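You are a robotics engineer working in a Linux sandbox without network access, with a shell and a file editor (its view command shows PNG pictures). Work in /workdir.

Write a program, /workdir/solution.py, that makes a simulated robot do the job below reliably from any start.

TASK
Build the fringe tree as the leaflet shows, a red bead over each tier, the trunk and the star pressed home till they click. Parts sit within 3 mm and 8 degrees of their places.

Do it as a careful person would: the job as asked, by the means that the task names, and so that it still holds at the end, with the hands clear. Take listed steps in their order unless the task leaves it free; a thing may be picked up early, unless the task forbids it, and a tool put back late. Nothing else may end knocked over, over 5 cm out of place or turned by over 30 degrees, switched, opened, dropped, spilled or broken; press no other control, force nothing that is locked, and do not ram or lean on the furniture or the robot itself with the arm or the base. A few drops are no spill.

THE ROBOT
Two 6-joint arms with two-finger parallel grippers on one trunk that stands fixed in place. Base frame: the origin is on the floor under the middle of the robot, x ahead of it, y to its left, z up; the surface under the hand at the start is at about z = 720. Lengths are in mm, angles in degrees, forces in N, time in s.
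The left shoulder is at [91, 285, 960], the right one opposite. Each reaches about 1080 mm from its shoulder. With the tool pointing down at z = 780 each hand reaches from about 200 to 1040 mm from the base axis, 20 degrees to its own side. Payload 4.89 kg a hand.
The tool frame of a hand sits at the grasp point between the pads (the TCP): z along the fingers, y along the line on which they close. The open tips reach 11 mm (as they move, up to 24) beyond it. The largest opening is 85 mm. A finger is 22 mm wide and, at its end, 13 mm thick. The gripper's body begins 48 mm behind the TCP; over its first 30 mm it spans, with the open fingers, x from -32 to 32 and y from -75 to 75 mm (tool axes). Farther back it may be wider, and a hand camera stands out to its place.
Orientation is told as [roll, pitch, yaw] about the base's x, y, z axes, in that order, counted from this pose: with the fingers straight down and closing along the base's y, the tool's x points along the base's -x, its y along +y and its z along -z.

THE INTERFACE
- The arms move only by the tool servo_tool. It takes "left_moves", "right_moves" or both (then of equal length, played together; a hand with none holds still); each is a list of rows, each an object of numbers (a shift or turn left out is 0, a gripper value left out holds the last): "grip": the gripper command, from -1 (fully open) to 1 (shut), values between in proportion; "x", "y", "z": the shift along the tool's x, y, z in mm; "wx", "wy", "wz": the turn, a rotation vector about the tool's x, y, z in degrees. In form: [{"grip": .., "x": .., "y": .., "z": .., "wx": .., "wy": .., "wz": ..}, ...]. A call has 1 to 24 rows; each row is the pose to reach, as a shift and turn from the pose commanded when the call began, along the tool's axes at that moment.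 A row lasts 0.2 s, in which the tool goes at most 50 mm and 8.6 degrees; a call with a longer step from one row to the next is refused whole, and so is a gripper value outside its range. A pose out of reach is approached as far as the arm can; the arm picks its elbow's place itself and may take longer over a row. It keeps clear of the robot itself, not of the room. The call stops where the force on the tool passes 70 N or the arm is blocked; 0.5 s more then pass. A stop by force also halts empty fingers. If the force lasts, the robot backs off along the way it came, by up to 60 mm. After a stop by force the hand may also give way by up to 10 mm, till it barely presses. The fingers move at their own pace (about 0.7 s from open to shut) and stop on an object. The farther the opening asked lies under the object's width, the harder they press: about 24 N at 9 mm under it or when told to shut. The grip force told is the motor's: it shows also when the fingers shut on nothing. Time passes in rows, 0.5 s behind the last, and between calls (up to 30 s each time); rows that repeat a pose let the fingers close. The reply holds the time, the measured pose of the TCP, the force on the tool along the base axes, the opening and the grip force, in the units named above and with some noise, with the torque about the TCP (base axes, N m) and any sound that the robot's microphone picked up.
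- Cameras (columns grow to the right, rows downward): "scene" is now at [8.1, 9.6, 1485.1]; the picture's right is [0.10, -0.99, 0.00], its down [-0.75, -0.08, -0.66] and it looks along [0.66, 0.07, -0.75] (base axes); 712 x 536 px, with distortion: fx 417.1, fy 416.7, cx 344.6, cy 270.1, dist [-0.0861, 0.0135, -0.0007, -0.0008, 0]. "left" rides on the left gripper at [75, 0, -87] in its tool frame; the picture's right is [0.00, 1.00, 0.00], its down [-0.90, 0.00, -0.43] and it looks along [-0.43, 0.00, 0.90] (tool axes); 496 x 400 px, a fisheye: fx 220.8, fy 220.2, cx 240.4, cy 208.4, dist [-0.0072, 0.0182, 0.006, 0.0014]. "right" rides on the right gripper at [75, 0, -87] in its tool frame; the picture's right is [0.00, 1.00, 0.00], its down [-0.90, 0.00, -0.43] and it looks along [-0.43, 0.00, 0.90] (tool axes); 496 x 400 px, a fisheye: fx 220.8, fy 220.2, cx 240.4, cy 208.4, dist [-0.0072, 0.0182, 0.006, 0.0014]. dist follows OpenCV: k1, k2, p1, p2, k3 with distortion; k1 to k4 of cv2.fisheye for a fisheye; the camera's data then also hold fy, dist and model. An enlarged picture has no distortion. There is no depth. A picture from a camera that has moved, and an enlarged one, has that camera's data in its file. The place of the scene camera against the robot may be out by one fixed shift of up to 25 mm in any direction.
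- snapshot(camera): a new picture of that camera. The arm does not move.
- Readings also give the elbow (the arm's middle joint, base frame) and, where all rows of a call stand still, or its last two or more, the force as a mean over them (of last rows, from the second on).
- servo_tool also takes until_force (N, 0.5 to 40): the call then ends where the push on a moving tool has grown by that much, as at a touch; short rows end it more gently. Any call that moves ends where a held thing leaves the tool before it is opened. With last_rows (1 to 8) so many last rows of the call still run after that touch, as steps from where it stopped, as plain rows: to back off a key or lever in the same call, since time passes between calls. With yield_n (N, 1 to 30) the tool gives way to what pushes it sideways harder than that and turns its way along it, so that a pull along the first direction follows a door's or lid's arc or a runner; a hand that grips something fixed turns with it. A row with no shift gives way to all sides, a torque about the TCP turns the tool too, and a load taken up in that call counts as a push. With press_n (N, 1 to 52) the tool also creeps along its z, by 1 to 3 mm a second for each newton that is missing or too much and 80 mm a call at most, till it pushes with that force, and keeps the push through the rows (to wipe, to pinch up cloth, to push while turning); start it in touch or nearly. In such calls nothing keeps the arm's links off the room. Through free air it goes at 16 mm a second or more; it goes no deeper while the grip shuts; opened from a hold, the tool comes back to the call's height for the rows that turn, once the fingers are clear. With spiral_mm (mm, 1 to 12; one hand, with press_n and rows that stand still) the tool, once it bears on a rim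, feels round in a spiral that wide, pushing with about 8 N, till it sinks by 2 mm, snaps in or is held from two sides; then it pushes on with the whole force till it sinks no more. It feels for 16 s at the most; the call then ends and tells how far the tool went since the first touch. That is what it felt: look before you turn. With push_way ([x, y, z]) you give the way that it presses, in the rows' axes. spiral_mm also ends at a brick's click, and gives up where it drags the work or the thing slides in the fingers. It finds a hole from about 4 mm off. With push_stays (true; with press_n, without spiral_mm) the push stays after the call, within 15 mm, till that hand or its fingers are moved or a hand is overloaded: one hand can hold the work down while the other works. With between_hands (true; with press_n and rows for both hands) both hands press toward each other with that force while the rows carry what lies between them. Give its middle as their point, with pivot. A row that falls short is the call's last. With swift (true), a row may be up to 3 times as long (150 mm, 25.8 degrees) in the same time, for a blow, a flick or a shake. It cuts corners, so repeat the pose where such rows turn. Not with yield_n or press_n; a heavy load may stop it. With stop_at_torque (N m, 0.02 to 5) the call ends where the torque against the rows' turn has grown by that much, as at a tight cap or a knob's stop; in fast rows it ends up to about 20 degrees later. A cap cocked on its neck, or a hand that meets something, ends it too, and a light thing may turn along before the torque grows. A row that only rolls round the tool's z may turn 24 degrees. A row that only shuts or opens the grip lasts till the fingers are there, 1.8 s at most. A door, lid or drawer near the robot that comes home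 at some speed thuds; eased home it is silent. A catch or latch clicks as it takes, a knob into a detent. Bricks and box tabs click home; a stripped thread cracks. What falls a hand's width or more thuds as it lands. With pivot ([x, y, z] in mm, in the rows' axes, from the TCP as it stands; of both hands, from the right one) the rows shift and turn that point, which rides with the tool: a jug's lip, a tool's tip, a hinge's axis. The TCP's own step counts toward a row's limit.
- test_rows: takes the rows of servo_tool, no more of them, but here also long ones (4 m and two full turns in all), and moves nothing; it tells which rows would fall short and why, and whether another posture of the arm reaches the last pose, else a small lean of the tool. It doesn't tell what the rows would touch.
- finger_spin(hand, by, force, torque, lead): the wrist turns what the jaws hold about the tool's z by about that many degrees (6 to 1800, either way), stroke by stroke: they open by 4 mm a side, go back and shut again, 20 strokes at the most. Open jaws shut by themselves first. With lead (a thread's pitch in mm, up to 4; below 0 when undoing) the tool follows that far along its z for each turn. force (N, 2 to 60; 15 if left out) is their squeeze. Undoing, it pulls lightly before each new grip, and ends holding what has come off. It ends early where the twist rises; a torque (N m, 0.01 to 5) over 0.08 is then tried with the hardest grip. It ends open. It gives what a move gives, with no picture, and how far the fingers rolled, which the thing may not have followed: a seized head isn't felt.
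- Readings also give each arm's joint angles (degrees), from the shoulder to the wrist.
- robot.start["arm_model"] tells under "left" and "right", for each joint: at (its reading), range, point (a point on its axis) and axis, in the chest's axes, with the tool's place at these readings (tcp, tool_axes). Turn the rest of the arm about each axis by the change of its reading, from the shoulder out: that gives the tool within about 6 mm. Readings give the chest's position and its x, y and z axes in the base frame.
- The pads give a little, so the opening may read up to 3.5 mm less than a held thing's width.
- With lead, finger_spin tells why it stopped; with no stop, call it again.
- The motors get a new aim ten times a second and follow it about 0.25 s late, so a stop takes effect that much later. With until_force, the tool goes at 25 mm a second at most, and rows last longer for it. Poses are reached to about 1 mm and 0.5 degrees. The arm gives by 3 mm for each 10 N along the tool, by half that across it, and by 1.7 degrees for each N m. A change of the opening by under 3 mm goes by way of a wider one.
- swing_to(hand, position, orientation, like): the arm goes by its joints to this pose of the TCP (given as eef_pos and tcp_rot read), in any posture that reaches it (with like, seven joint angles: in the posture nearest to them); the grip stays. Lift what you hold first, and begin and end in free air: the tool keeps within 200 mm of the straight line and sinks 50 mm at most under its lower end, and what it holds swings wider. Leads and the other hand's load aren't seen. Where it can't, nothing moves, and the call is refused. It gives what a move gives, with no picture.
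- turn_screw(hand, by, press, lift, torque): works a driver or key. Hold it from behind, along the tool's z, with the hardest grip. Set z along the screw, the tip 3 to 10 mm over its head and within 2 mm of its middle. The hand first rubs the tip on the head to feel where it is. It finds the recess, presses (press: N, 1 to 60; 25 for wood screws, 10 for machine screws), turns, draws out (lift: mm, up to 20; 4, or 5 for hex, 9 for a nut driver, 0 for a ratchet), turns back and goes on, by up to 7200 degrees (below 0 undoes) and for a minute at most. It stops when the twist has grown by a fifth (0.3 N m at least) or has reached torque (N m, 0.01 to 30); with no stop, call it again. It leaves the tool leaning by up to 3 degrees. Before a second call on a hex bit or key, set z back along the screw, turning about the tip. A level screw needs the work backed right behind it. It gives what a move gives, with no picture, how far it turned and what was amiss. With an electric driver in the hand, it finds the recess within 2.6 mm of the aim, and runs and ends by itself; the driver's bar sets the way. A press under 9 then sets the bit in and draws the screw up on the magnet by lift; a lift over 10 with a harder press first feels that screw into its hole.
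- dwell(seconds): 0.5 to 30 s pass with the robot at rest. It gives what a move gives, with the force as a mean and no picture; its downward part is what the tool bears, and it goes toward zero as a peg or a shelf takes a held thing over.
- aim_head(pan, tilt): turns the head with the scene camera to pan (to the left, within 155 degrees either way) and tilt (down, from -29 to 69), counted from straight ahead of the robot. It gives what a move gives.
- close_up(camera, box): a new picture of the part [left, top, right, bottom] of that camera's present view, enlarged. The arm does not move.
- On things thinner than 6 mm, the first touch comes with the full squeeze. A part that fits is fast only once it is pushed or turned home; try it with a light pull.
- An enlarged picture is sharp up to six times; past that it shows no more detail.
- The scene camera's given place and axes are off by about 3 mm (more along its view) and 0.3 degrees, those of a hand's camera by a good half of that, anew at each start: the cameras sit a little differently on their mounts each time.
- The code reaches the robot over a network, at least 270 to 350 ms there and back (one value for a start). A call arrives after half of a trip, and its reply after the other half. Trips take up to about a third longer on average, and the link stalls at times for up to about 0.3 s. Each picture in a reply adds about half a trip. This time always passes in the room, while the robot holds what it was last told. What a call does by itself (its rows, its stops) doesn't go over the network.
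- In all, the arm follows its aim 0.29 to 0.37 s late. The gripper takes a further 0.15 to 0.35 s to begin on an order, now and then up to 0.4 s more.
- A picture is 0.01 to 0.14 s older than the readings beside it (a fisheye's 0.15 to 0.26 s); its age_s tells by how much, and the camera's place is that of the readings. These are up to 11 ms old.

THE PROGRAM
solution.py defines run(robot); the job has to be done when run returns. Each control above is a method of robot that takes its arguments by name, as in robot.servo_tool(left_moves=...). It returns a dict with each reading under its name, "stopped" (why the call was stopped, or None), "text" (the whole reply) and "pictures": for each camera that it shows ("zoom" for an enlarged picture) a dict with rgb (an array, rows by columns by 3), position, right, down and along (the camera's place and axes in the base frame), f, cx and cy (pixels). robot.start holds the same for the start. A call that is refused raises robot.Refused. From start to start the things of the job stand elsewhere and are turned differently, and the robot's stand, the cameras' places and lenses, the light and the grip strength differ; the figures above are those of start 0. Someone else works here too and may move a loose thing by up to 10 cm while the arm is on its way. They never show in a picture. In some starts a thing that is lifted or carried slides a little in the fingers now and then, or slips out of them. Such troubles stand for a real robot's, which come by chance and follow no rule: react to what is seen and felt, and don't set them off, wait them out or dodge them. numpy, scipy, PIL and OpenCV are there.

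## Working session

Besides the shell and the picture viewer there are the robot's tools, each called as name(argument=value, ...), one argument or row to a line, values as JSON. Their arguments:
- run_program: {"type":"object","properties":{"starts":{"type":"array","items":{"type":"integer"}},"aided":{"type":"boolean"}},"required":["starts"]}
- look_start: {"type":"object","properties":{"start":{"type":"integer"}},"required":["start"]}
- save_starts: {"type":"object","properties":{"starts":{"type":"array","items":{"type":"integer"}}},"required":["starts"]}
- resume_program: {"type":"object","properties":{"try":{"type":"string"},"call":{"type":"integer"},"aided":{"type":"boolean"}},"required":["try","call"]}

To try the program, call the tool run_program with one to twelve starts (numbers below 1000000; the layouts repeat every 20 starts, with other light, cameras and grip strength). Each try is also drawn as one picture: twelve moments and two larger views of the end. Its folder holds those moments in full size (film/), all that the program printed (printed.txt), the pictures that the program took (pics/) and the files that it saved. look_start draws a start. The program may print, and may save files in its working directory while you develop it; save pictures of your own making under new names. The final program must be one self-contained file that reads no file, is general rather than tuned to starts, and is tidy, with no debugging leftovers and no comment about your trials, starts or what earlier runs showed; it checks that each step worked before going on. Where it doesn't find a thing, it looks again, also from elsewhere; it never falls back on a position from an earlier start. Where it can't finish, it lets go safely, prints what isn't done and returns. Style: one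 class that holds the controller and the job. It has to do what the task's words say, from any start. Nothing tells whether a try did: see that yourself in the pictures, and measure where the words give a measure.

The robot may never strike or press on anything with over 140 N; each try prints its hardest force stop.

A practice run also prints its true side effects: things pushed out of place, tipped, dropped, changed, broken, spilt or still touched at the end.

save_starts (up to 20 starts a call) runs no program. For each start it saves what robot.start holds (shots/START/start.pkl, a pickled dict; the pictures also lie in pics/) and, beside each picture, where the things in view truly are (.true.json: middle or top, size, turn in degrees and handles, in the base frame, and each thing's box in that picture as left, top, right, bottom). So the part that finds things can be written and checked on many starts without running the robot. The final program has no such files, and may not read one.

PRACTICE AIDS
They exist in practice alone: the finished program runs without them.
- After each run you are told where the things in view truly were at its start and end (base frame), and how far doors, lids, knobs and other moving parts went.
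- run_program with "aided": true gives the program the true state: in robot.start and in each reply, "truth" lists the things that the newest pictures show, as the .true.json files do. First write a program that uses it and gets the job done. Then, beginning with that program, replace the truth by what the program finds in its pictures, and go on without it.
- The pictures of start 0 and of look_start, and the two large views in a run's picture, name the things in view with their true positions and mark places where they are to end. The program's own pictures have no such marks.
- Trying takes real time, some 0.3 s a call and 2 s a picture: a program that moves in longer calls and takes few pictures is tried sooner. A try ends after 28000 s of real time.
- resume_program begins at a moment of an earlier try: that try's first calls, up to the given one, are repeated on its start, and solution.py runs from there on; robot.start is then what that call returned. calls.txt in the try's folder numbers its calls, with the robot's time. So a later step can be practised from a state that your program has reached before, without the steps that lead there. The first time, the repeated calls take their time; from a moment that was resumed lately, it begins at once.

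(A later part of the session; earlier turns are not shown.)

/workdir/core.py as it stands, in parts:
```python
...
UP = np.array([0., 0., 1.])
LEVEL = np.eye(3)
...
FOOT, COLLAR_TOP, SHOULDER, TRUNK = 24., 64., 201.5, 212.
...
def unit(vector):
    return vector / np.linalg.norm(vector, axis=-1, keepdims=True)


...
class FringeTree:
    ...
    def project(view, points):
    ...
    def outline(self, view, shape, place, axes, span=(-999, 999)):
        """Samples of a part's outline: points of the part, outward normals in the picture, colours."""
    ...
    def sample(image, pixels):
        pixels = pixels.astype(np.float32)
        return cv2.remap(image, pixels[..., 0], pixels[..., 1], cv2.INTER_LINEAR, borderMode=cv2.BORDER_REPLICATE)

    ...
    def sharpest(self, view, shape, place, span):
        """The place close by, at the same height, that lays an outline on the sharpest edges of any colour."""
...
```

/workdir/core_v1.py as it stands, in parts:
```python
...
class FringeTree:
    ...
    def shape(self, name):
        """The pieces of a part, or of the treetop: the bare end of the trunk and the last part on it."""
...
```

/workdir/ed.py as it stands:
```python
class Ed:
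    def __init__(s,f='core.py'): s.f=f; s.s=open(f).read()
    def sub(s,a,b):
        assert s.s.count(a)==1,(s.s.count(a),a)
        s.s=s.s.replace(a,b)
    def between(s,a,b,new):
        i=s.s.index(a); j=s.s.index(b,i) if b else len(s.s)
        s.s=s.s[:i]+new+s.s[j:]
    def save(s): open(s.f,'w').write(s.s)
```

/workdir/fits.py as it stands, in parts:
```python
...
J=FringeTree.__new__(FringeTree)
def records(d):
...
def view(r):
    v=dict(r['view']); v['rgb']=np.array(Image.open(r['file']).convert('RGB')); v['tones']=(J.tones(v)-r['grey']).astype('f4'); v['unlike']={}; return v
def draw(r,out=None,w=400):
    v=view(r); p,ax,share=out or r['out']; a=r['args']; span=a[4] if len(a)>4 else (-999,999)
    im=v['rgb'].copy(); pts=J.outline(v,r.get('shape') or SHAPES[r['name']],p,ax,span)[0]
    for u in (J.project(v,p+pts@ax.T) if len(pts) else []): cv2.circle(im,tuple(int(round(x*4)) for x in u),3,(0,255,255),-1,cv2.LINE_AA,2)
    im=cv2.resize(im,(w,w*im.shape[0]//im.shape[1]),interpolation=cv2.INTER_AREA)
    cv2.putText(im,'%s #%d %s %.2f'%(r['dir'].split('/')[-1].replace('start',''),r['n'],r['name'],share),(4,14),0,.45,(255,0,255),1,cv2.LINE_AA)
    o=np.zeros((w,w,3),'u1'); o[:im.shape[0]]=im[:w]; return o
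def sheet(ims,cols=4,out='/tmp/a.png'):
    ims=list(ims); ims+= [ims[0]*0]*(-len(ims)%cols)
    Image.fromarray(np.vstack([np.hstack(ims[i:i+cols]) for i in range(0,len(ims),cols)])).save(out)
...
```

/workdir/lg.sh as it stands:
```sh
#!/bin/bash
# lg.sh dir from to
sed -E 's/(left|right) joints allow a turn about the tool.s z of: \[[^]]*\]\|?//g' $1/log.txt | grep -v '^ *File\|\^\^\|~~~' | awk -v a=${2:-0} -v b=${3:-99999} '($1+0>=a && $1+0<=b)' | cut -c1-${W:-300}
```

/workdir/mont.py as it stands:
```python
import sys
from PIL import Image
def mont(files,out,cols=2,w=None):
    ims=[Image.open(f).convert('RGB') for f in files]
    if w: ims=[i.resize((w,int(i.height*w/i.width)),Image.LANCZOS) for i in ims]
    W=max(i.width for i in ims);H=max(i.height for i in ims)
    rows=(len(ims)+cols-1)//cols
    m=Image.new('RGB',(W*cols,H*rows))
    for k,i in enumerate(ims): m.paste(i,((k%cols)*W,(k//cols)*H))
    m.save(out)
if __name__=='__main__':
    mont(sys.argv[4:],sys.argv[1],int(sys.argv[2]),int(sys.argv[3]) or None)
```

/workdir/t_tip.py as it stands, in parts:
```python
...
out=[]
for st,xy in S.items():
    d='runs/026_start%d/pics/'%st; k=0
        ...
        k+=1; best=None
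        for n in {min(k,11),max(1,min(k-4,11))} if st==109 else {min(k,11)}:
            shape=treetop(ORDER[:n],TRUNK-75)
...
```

View /workdir/m1.png

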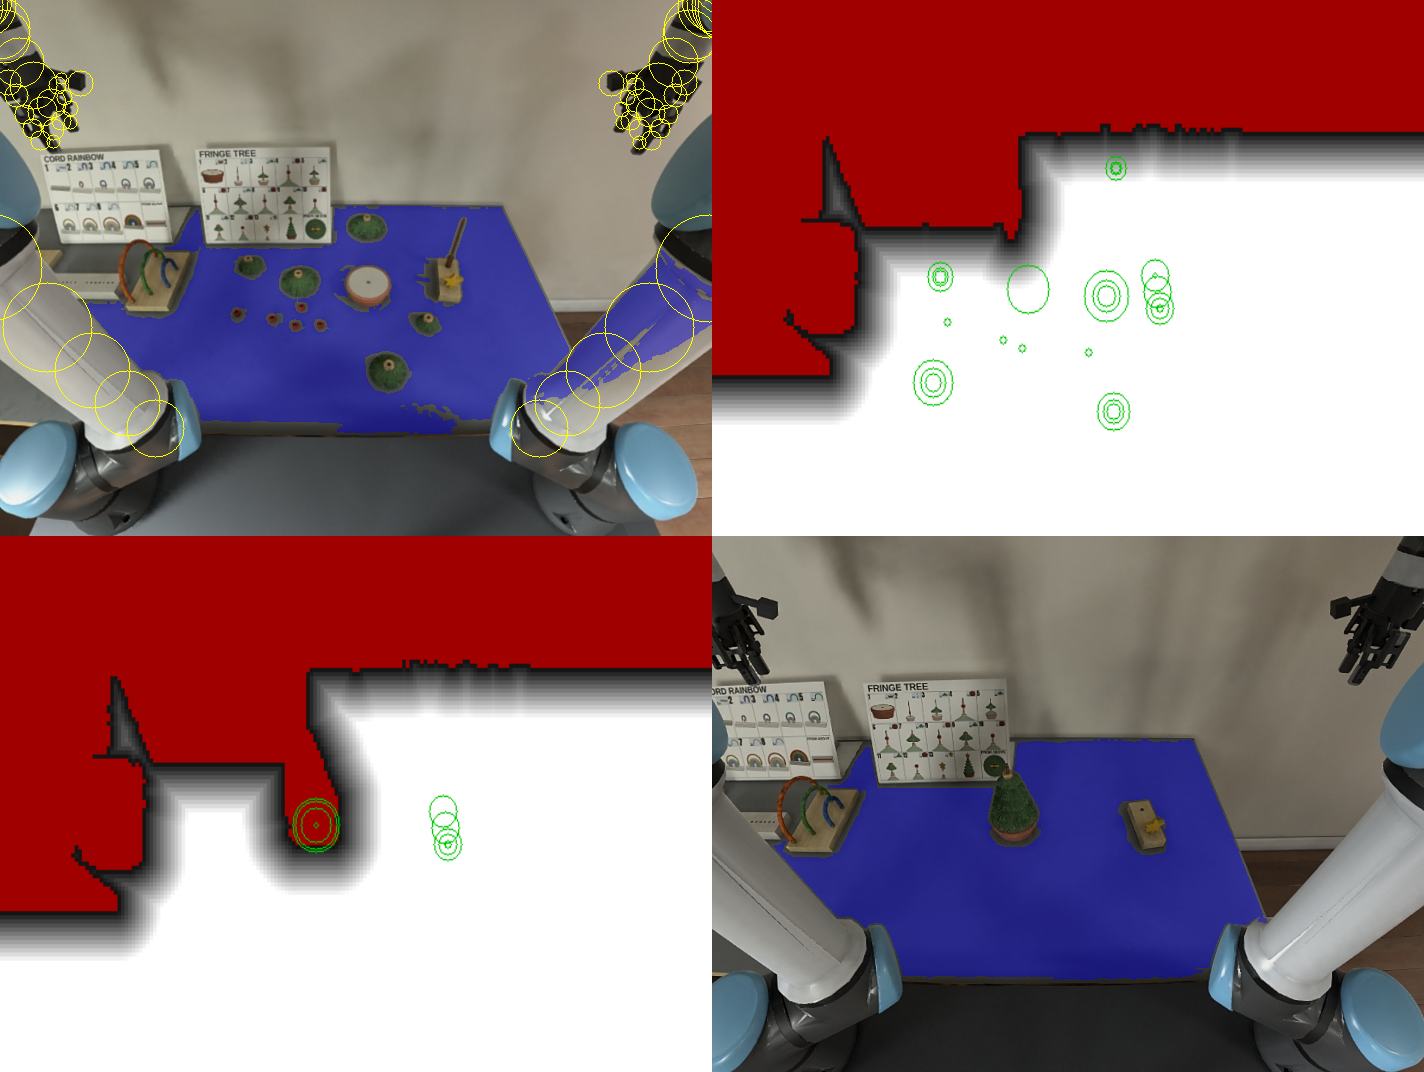

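```bash
cd /workdir && W=230 ./lg.sh runs/029_start121 124 158 | grep -v 'servo' | head -30; grep -n -B6 -A3 '!!' runs/029_start122/log.txt | cut -c1-200 | head -60; grep -n  '!!' runs/029_start113/log.txt
```

```text
 125  251.0   inspect
 125  251.0    FIT 96 inspect large tier [530.6, 26.2, 1005.2] moved [0.1, 0.1, 0.4] turn [-0.0, 1.4, -0.0] share 0.81 ERR [-0.5, 0.5, 1.2] tilt 1/0
 125  251.0   held [-13.6, -0.1, 25.9] tilt 1.5
 126  251.0   FIT 97 find_tip trunk [581.3, -63.2, 742.5] moved [-0.1, -0.2, -0.0] turn [0.0, -0.0, -0.0] share 1.00 ERR [0.3, -0.2, 0.5] tilt 0/0
 127  254.1   !! mount large tier RuntimeError('the large tier slipped out of the fingers')
 127  254.1  mount large tier
 130  261.4   FIT 98 find_tree trunk [582.2, -63.3, 742.5] moved [0.8, -0.0, -0.0] turn [-0.0, 0.0, 0.0] share 0.86 ERR [1.2, -0.3, 0.5] tilt 0/0
 130  261.4   sits
 131  261.4    FIT 99 sits trunk [586.2, -61.4, 743.0] moved [4.9, 1.9, 0.5] turn [-0.0, 0.0, 0.0] share 0.09 ERR [5.2, 1.6, 1.0] tilt 0/0
 131  261.4   -> False load None
 131  261.4   survey
 133  261.4    REC tier scene [505.0, 110.0] -> None 2.3s 0.31 #103 large tier ERR [-12.9, -1.5, 13.2] tilt 26/151
 134  261.4    REC tier scene [829.0, 105.0] -> None 1.7s 0.18 #108 large tier ERR [326.1, 28.8, 14.5] tilt 15/151
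 134  261.4   things smallest(470, -220) medium(332, -102) small(683, 303) bead(481, 203) bead(499, 305) bead(459, 137) bead(520, 125) star(575, -300) stand [581.3, -63.2, 766.5]
 137  273.1   REC tier left [486.0, 100.0] -> None 1.0s 0.48 #114 large tier ERR [-16.1, 19.2, 13.9] tilt 28/151
 138  273.1   REC tier left [811.0, 95.0] -> None 1.9s 0.15 #119 large tier ERR [295.0, -3.9, 20.9] tilt 17/151
 139  273.1   REC tier left [807.0, 183.0] -> None 1.5s 0.13 #128 large tier ERR [300.6, 73.9, 24.1] tilt 15/151
 142  283.4   REC tier left [501.0, 99.0] -> None 1.3s 0.42 #131 large tier ERR [1.6, 5.0, 18.6] tilt 23/151
 143  283.4   REC tier left [826.0, 85.0] -> None 0.5s 0.15 #141 large tier ERR [307.0, -31.3, 17.2] tilt 16/151
 147  293.8   REC tier right [502.0, 117.0] -> None 1.0s 0.26 #146 large tier ERR [-14.5, 29.1, 11.4] tilt 28/151
 148  293.8   REC tier right [807.0, 107.0] -> None 1.6s 0.14 #151 large tier ERR [291.2, 24.1, 24.4] tilt 15/151
 151  302.1   REC tier right [507.0, 113.0] -> None 1.1s 0.11 #155 large tier ERR [4.9, -1.6, 21.7] tilt 27/151
 152  302.1   REC tier right [828.0, 133.0] -> None 0.6s 0.08 #164 large tier ERR [324.7, 17.0, 28.9] tilt 28/151
 152  302.1   !! mount large tier RuntimeError('no large tier is to be seen')
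 152  302.1  mount large tier
 154  308.7   FIT 166 find_tree trunk [582.2, -63.3, 742.5] moved [0.9, -0.0, -0.0] turn [-0.0, 0.0, 0.0] share 0.86 ERR [1.2, -0.3, 0.5] tilt 0/0
 154  308.7   sits
 155  308.7    FIT 167 sits trunk [582.0, -71.8, 742.7] moved [0.7, -8.5, 0.2] turn [0.0, 0.0, -0.0] share 0.18 ERR [1.0, -8.8, 0.7] tilt 0/0
 155  308.7   -> False load None
 155  308.7   survey
421- 250  525.5      servo l 1  [561.9, 363.2, 745.2] F [-0.3, 0.3, -0.4] w 20.6 31.4 
422- 250  525.5   held [-12.0, -0.0, 24.2] tilt 0.0
423- 251  530.5     servo l 15  [568.8, 151.8, 1015.4] F [0.7, -1.1, 0.1] w 20.3 30.8 
424- 252  534.3     servo l 14  [548.8, 14.2, 993.7] F [-0.1, 1.1, -0.1] w 19.4 30.5 
425- 253  534.3   inspect
426- 253  534.3    FIT 122 inspect bead [547.9, 20.5, 968.9] moved [-4.6, -0.0, -0.1] turn [2.0, -0.9, -0.0] share 0.08 ERR [0.2, 3.4, -0.6] tilt 2/1
427: 253  534.3   !! mount bead RuntimeError('the bead is not seen in the fingers')
428- 253  534.3  mount bead
429- 254  537.2     servo l 3  [547.6, 16.0, 998.0] F [0.1, -0.1, 0.3] w 19.4 30.5 
430- 255  537.2   inspect
431- 255  537.2    FIT 123 inspect bead [546.7, 22.1, 973.2] moved [-4.6, -0.2, -0.0] turn [4.3, -1.8, 0.0] share 0.10 ERR [0.3, 3.0, -0.3] tilt 5/2
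432: 255  537.2   !! mount bead RuntimeError('the bead is not seen in the fingers')
433- 255  537.2  mount bead
434- 256  543.2     servo l 18  [611.0, 228.5, 1106.5] F [-0.1, -0.3, 0.7] w 19.4 30.5 
435- 257  547.8     servo l 18  [597.9, 569.2, 1197.6] F [-0.2, 0.0, -0.2] w 19.4 31.0 
436- 258  547.8   FIT 124 find_tree trunk [534.0, 100.9, 742.6] moved [1.1, 0.2, -0.0] turn [-0.0, -0.0, -0.0] share 0.78 ERR [1.0, -0.1, 0.6] tilt 0/0
437- 258  547.8   survey
438- 259  547.8   things smallest(424, -250) bead(742, 399) star(601, -380) stand [532.9, 100.7, 766.6]
439- 260  555.8     servo l 21  [518.3, 184.5, 998.6] F [-0.1, 0.4, 0.4] w 19.4 30.7 
440- 261  555.8   inspect
441- 261  555.8    FIT 125 inspect bead [519.2, 179.7, 973.6] moved [-6.0, 0.2, -0.3] turn [-8.3, -1.7, 0.0] share 0.08 ERR [2.3, -2.8, -1.0] tilt 8/1
442: 261  555.8   !! mount bead RuntimeError('the bead is not seen in the fingers')
443- 261  555.8  mount bead
444- 262  562.5     servo l 22  [600.0, 576.3, 1201.4] F [0.0, -0.3, -0.5] w 19.4 30.7 
445- 263  562.5   FIT 126 find_tree trunk [534.0, 100.9, 742.6] moved [1.1, 0.2, -0.0] turn [-0.0, -0.0, -0.0] share 0.77 ERR [1.0, -0.1, 0.6] tilt 0/0
215: 128  261.5   !! mount bead RuntimeError('the bead did not reach its seat')
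```

```bash
cd /workdir && W=200 ./lg.sh runs/029_start121 121 127 | grep servo; W=200 ./lg.sh runs/029_start113 112 142 | grep -v 'lower\|inspect$\|things\|survey\|sits'; python - <<'E'
from fits import *
ims=[]
for d,ns in (('029_start121',(96,103,114,131)),('029_start122',(122,123,125))):
    R={r['n']:r for r in records('runs/'+d)}
    ims+=[draw(R[n],w=380) for n in ns]
R=[r for r in records('runs/029_start113') if r['caller']=='inspect' and r['name']=='bead'][:2]
ims+=[draw(r,w=380) for r in R]
sheet(ims,3,'m1.png')
E
```

```text
 122  244.9      servo l 7 {'until_force': 5} [611.8, 148.3, 779.7] F [0.1, -0.7, -0.5] w 42.7 0.1 
 123  246.4      servo l 1  [611.7, 148.3, 779.9] F [0.3, -1.2, 0.5] w 24.2 19.7 
 124  251.0     servo l 14  [524.9, 35.9, 1032.2] F [0.4, -0.5, 0.2] w 24.2 19.5 
 127  254.1     servo l 11  [555.5, -17.0, 1031.1] F [0.6, -0.3, -0.1] w 0.0 14.7 heard: thud, thud|stopped in row 6 (left hand): the held thing left the tool; the commanded pose is now the measured o
 112  232.6     servo r 2  [664.2, 49.6, 970.5] F [-0.8, -1.8, -0.4] w 19.1 45.6 
 113  234.4      servo r 6 {'until_force': 6} [663.6, 49.2, 968.6] F [0.9, -1.7, 0.4] w 19.1 45.2 TOUCH 5
 113  234.4   -> 6.06 load [667.8, 63.0, 944.0]
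 114  235.8     servo r 2  [665.8, 50.0, 970.5] F [0.2, -1.6, -0.3] w 19.1 45.0 
 115  238.0      servo r 6 {'until_force': 6} [666.1, 49.3, 968.5] F [-0.5, -0.9, 0.2] w 19.1 44.7 TOUCH 6
 115  238.0   -> 5.94 load [667.6, 63.1, 943.9]
 116  239.3     servo r 2  [664.9, 48.6, 970.7] F [0.4, -1.0, -0.1] w 19.1 44.3 
 117  241.6      servo r 7 {'until_force': 6} [664.5, 48.1, 967.4] F [-0.6, -0.4, -0.1] w 19.1 45.3 TOUCH 7
 117  241.6   -> 4.88 load [667.5, 63.1, 942.8]
 118  243.0     servo r 2  [665.1, 51.1, 970.7] F [0.4, -2.0, 0.3] w 19.1 44.8 
 119  245.0      servo r 7 {'until_force': 6} [664.6, 50.0, 968.5] F [0.6, -1.9, 1.2] w 19.1 45.1 TOUCH 6
 119  245.0   -> 5.95 load [667.4, 62.6, 943.9]
 120  246.4     servo r 2  [664.6, 49.5, 971.8] F [-0.3, -1.4, 0.4] w 19.1 44.7 
 121  248.5      servo r 7 {'until_force': 6} [664.1, 48.8, 968.0] F [-0.4, -0.2, 0.2] w 19.1 45.0 TOUCH 6
 121  248.5   -> 5.46 load [668.1, 63.4, 943.4]
 122  249.9     servo r 2  [665.9, 51.1, 970.7] F [0.0, -2.2, 0.1] w 19.1 44.7 
 123  251.9      servo r 7 {'until_force': 6} [665.4, 50.6, 968.6] F [-0.9, -2.0, 0.3] w 19.1 44.8 TOUCH 6
 123  251.9   -> 6.01 load [667.5, 63.5, 944.0]
 124  253.4     servo r 2  [665.0, 50.0, 970.5] F [-0.5, -1.9, -1.4] w 19.1 44.6 
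 125  255.6      servo r 7 {'until_force': 6} [665.9, 48.7, 968.2] F [-2.4, -0.4, 1.3] w 19.1 45.8 TOUCH 6
 125  255.6   -> 5.65 load [667.9, 63.4, 943.6]
 126  257.1     servo r 2  [664.8, 50.2, 971.5] F [-0.9, -0.8, 0.1] w 19.1 44.8 
 127  259.1      servo r 7 {'until_force': 6} [664.3, 50.0, 968.4] F [0.4, -2.3, 0.7] w 19.1 44.6 TOUCH 6
 127  259.1   -> 5.87 load [668.2, 62.9, 943.8]
 128  261.5     servo r 7  [664.2, 51.8, 997.8] F [-0.6, 0.0, 0.1] w 19.1 45.1 
 128  261.5   !! mount bead RuntimeError('the bead did not reach its seat')
 128  261.5  mount bead
 129  264.9     servo r 8  [650.0, -22.4, 995.9] F [0.9, -0.4, 0.3] w 19.1 45.2 
 130  264.9    FIT 92 inspect bead [653.2, -8.6, 971.3] moved [0.7, 0.8, -0.0] turn [-1.3, -0.5, -0.0] share 0.85 ERR [0.0, -0.6, 0.8] tilt 2/4
 130  264.9   held [-9.4, 0.1, 26.8] tilt 1.6
 131  264.9   FIT 93 find_tip trunk [666.9, 61.0, 742.4] moved [-0.8, -2.5, -0.0] turn [-0.0, -0.0, -0.0] share 0.93 ERR [-0.1, 0.0, 0.4] tilt 0/0
 132  268.8     servo r 7  [665.2, 46.8, 983.0] F [0.1, -0.3, 0.1] w 19.1 45.3 
 133  270.3     servo r 2  [664.6, 47.7, 983.3] F [0.5, -0.5, -0.1] w 19.1 44.8 
 134  272.4      servo r 6 {'until_force': 4} [663.8, 46.7, 972.6] F [0.0, -0.4, 0.2] w 19.1 45.1 
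 134  272.4   -> 0.95 load [666.2, 60.5, 947.9]
 135  275.1      servo r 8 {'until_force': 6} [664.0, 47.7, 962.8] F [-0.2, -0.7, -0.2] w 19.1 44.8 
 135  275.1   -> 0.06 load [666.6, 61.3, 938.0]
 136  278.5      servo r 12 {'until_force': 8} [663.7, 47.5, 902.5] F [0.3, 0.0, 0.4] w 19.1 45.0 
 137  281.9      servo r 12 {'until_force': 8} [664.3, 47.6, 848.1] F [0.3, 0.6, -0.1] w 19.1 44.8 
 137  281.9   -> -0.17 load [666.7, 61.2, 823.3]
 138  283.5      servo r 9 {'until_force': 4} [664.7, 47.2, 846.6] F [0.1, -1.3, -0.4] w 19.1 44.4 TOUCH 4
 138  283.5   -> 8.33 load [667.1, 60.8, 821.8]
 138  283.5   let_go
 139  285.2      servo r 1  [664.7, 47.2, 846.7] F [-0.2, 0.1, -0.3] w 35.8 0.0 
 140  287.3      servo r 5  [657.1, -3.8, 891.8] F [-1.1, -0.2, -0.9] w 35.8 0.1 
 140  287.3  mount large tier
 141  292.4     servo r 18  [597.2, -569.5, 1203.6] F [-0.2, 0.0, -0.6] w 35.8 0.0 
 142  292.4   FIT 94 find_tree trunk [668.9, 60.8, 742.4] moved [2.2, -0.3, -0.0] turn [-0.0, -0.0, -0.0] share 0.72 ERR [1.9, -0.2, 0.4] tilt 0/0
```

View /workdir/m1.png

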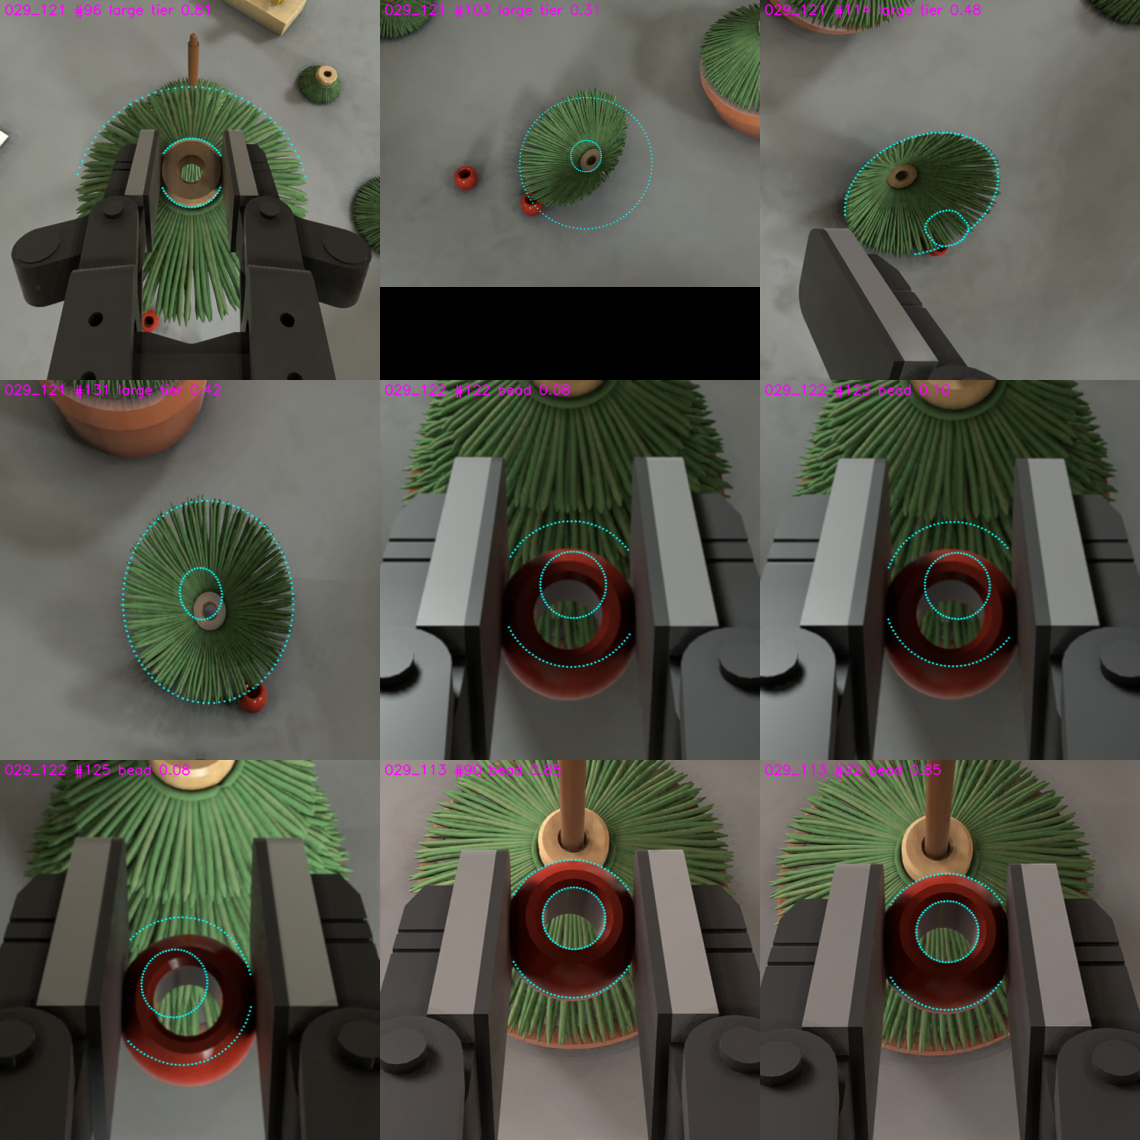

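```bash
cd /workdir && W=200 ./lg.sh runs/029_start113 100 111 | grep -v 'lower\|inspect$\|things\|survey\|sits'; cat > t_tip2.py <<'E'
import sys,glob
from fits import *
out=[]
for d in sorted(sum((glob.glob('runs/%s_start*'%p) for p in sys.argv[1:]),[])):
  R=records(d)
  for i,r in enumerate(R):
    if r['caller']=='find_tip' and r['out'][2]>.45:
        v=view(r); p=r['out'][0]; shape=r['shape']; q=J.sharpest(v,shape[:2],p,(SHOULDER-8,TRUNK)); dd=unit((p-v['place'])*[1,1,0]); T=np.array(r['truth']['centre'])
        c=J.project(v,(q+UP*206)[None])[0]; s=int(v['f']*11/np.linalg.norm(p+UP*206-v['place']))
        x,y=int(c[0]),int(c[1]); kk=240/(2*s)
        im=cv2.resize(v['rgb'][y-s:y+s,x-s:x+s],(240,240),interpolation=cv2.INTER_CUBIC)
        for pp,col in ((p,(255,0,255)),(q,(0,255,255))):
            pts=J.outline(v,shape[:2],pp,LEVEL,(SHOULDER-8,TRUNK))[0]
            for u in J.project(v,pp+pts): cv2.circle(im,tuple(((u+.5-[x-s,y-s])*kk).astype(int).tolist()),1,col,-1)
        cv2.putText(im,'%s/%d %.1f %.1f sh%.2f'%(d.split('start')[1],r['n'],(p-T)@dd,(q-T)@dd,r['out'][2]),(2,12),0,.45,(255,255,0),1,cv2.LINE_AA)
        out.append(((p-T)@dd,(q-T)@dd,im))
a=np.array([o[:2] for o in out]); print(len(a))
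for k in (0,1): print(np.percentile(a[:,k],[0,1,5,25,50,75,95,99,100]).round(1))
o=np.argsort(a[:,1]); sheet([out[i][2] for i in list(o[::-1][:6])+list(o[:6])],6,'m1.png')
E
python t_tip2.py 029
```

```text
 100  210.7      servo r 5  [509.9, 14.6, 767.5] F [0.0, 0.4, -0.5] w 38.2 0.1 
 101  210.7    FIT 89 locate bead [510.7, 26.5, 720.5] moved [0.2, 0.3, -0.0] turn [0.0, -0.1, 0.0] share 0.97 ERR [-0.3, -0.6, 1.0] tilt 0/0
 102  213.9      servo r 7 {'until_force': 5} [509.2, 14.6, 745.5] F [0.0, -0.5, 0.6] w 38.2 0.0 
 103  215.7      servo r 1  [509.2, 14.6, 745.5] F [0.3, -0.6, 0.3] w 19.7 45.1 
 103  215.7   held [-11.5, 0.0, 25.2] tilt 0.1
 104  220.2     servo r 14  [651.5, -25.3, 998.5] F [0.1, 0.3, 0.2] w 19.7 44.6 
 105  220.2    FIT 90 inspect bead [653.9, -10.9, 974.2] moved [2.6, 0.1, 0.6] turn [1.5, -1.0, 0.0] share 0.85 ERR [0.1, -0.1, 0.7] tilt 2/4
 105  220.2   held [-9.3, -0.1, 26.8] tilt 1.9
 106  220.2   FIT 91 find_tip trunk [666.9, 60.4, 742.4] moved [0.4, 0.1, -0.0] turn [-0.0, -0.0, 0.0] share 0.91 ERR [-0.1, 0.4, 0.4] tilt 0/0
 107  223.8     servo r 7  [665.1, 51.4, 982.0] F [0.2, 0.2, 0.0] w 19.7 45.1 
 108  225.2     servo r 2  [665.1, 50.3, 983.2] F [0.5, -0.4, 0.8] w 19.7 44.7 
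 109  227.4      servo r 6 {'until_force': 4} [664.3, 49.2, 971.7] F [-0.4, -1.9, -0.5] w 19.1 45.2 
 109  227.4   -> 0.2 load [667.2, 63.1, 947.1]
 110  229.5      servo r 7 {'until_force': 6} [664.4, 49.0, 968.4] F [-0.6, -2.0, 1.1] w 19.1 44.5 TOUCH 6
 110  229.5   -> 5.88 load [667.3, 62.8, 943.8]
 111  231.2      servo r 5 {'until_force': 6} [664.3, 49.0, 968.4] F [0.2, -2.2, -0.5] w 19.1 44.9 TOUCH 4
 111  231.2   -> 5.88 load [667.3, 62.8, 943.8]
37
[-0.9 -0.9 -0.8 -0.3  0.   0.2  0.4  0.5  0.5]
[-1.2 -1.1 -0.8 -0.4 -0.1  0.1  0.3  2.4  3.6]
```

View /workdir/m1.png

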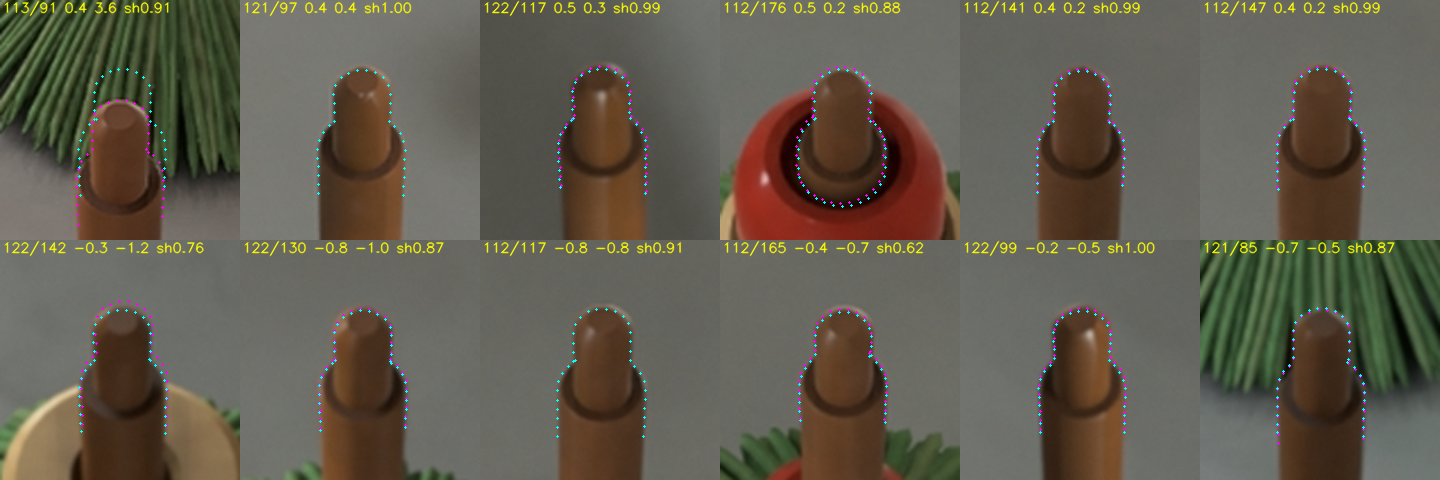

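```bash
cd /workdir && cat > e3.py <<'E'
from ed import Ed
e=Ed()
e.between('    def sharpest(','    # ------------------------------------------------------------------ the table','''    def sharpest(self, view, shape, place, span):
        """The place close by, at the same height, that lays an outline on the steepest steps away from its shade."""
        points, normals, _ = self.outline(view, shape, place, LEVEL, span)
        rgb = view['rgb'].astype(np.float32)
        shade = np.median(self.sample(rgb, (self.project(view, place + points) - normals * 4)[None])[0], axis=0)
        foreign = np.linalg.norm(rgb - shade, axis=2)
        places = place + [(x, y, 0) for x, y in itertools.product(np.arange(-3.6, 3.7, .15), repeat=2)]
        spots = self.project(view, (places[:, None] + points).reshape(-1, 3)).reshape(len(places), -1, 2)
        steps = self.sample(foreign, spots + normals * 1.5) - self.sample(foreign, spots - normals * 1.5)
        return places[(np.sign(steps) * np.sqrt(np.abs(steps))).sum(axis=1).argmax()]

''')
e.save()
E
python e3.py; python t_tip2.py 029 027; cp m1.png m2.png; sed -i 's/^for st,xy in S.items():/S2={109:(526,100),112:(598,111),113:(667,60),114:(458,91),115:(655,86),116:(534,22),117:(590,100),118:(437,95),119:(382,104),120:(543,151),121:(581,-63),122:(534,100)}\nfor run,st,xy in [("026",*i) for i in S.items()]+[("028",*i) for i in S2.items()]:/; s/d=.runs\/026_start%d\/pics\/.%st/d="runs\/%s_start%d\/pics\/"%(run,st)/; s/if st==109 else {min(k,11)}/if st==109 else {min(k,11),max(1,min(k-1,11))}/' t_tip.py; python t_tip.py | grep along -A1; python mont.py m1.png 1 0 m1.png m2.png
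```

```text
49
[-2.7 -2.5 -1.2 -0.7 -0.2  0.1  0.4  0.5  0.5]
[-1.2 -1.2 -1.1 -0.5 -0.2 -0.   0.4  0.4  0.5]
along [-1.4 -1.1 -0.7 -0.2 -0.1  0.   0.4  2.5  2.6]
across [-0.7 -0.5 -0.3 -0.1  0.   0.   0.1  0.6  0.7]
```

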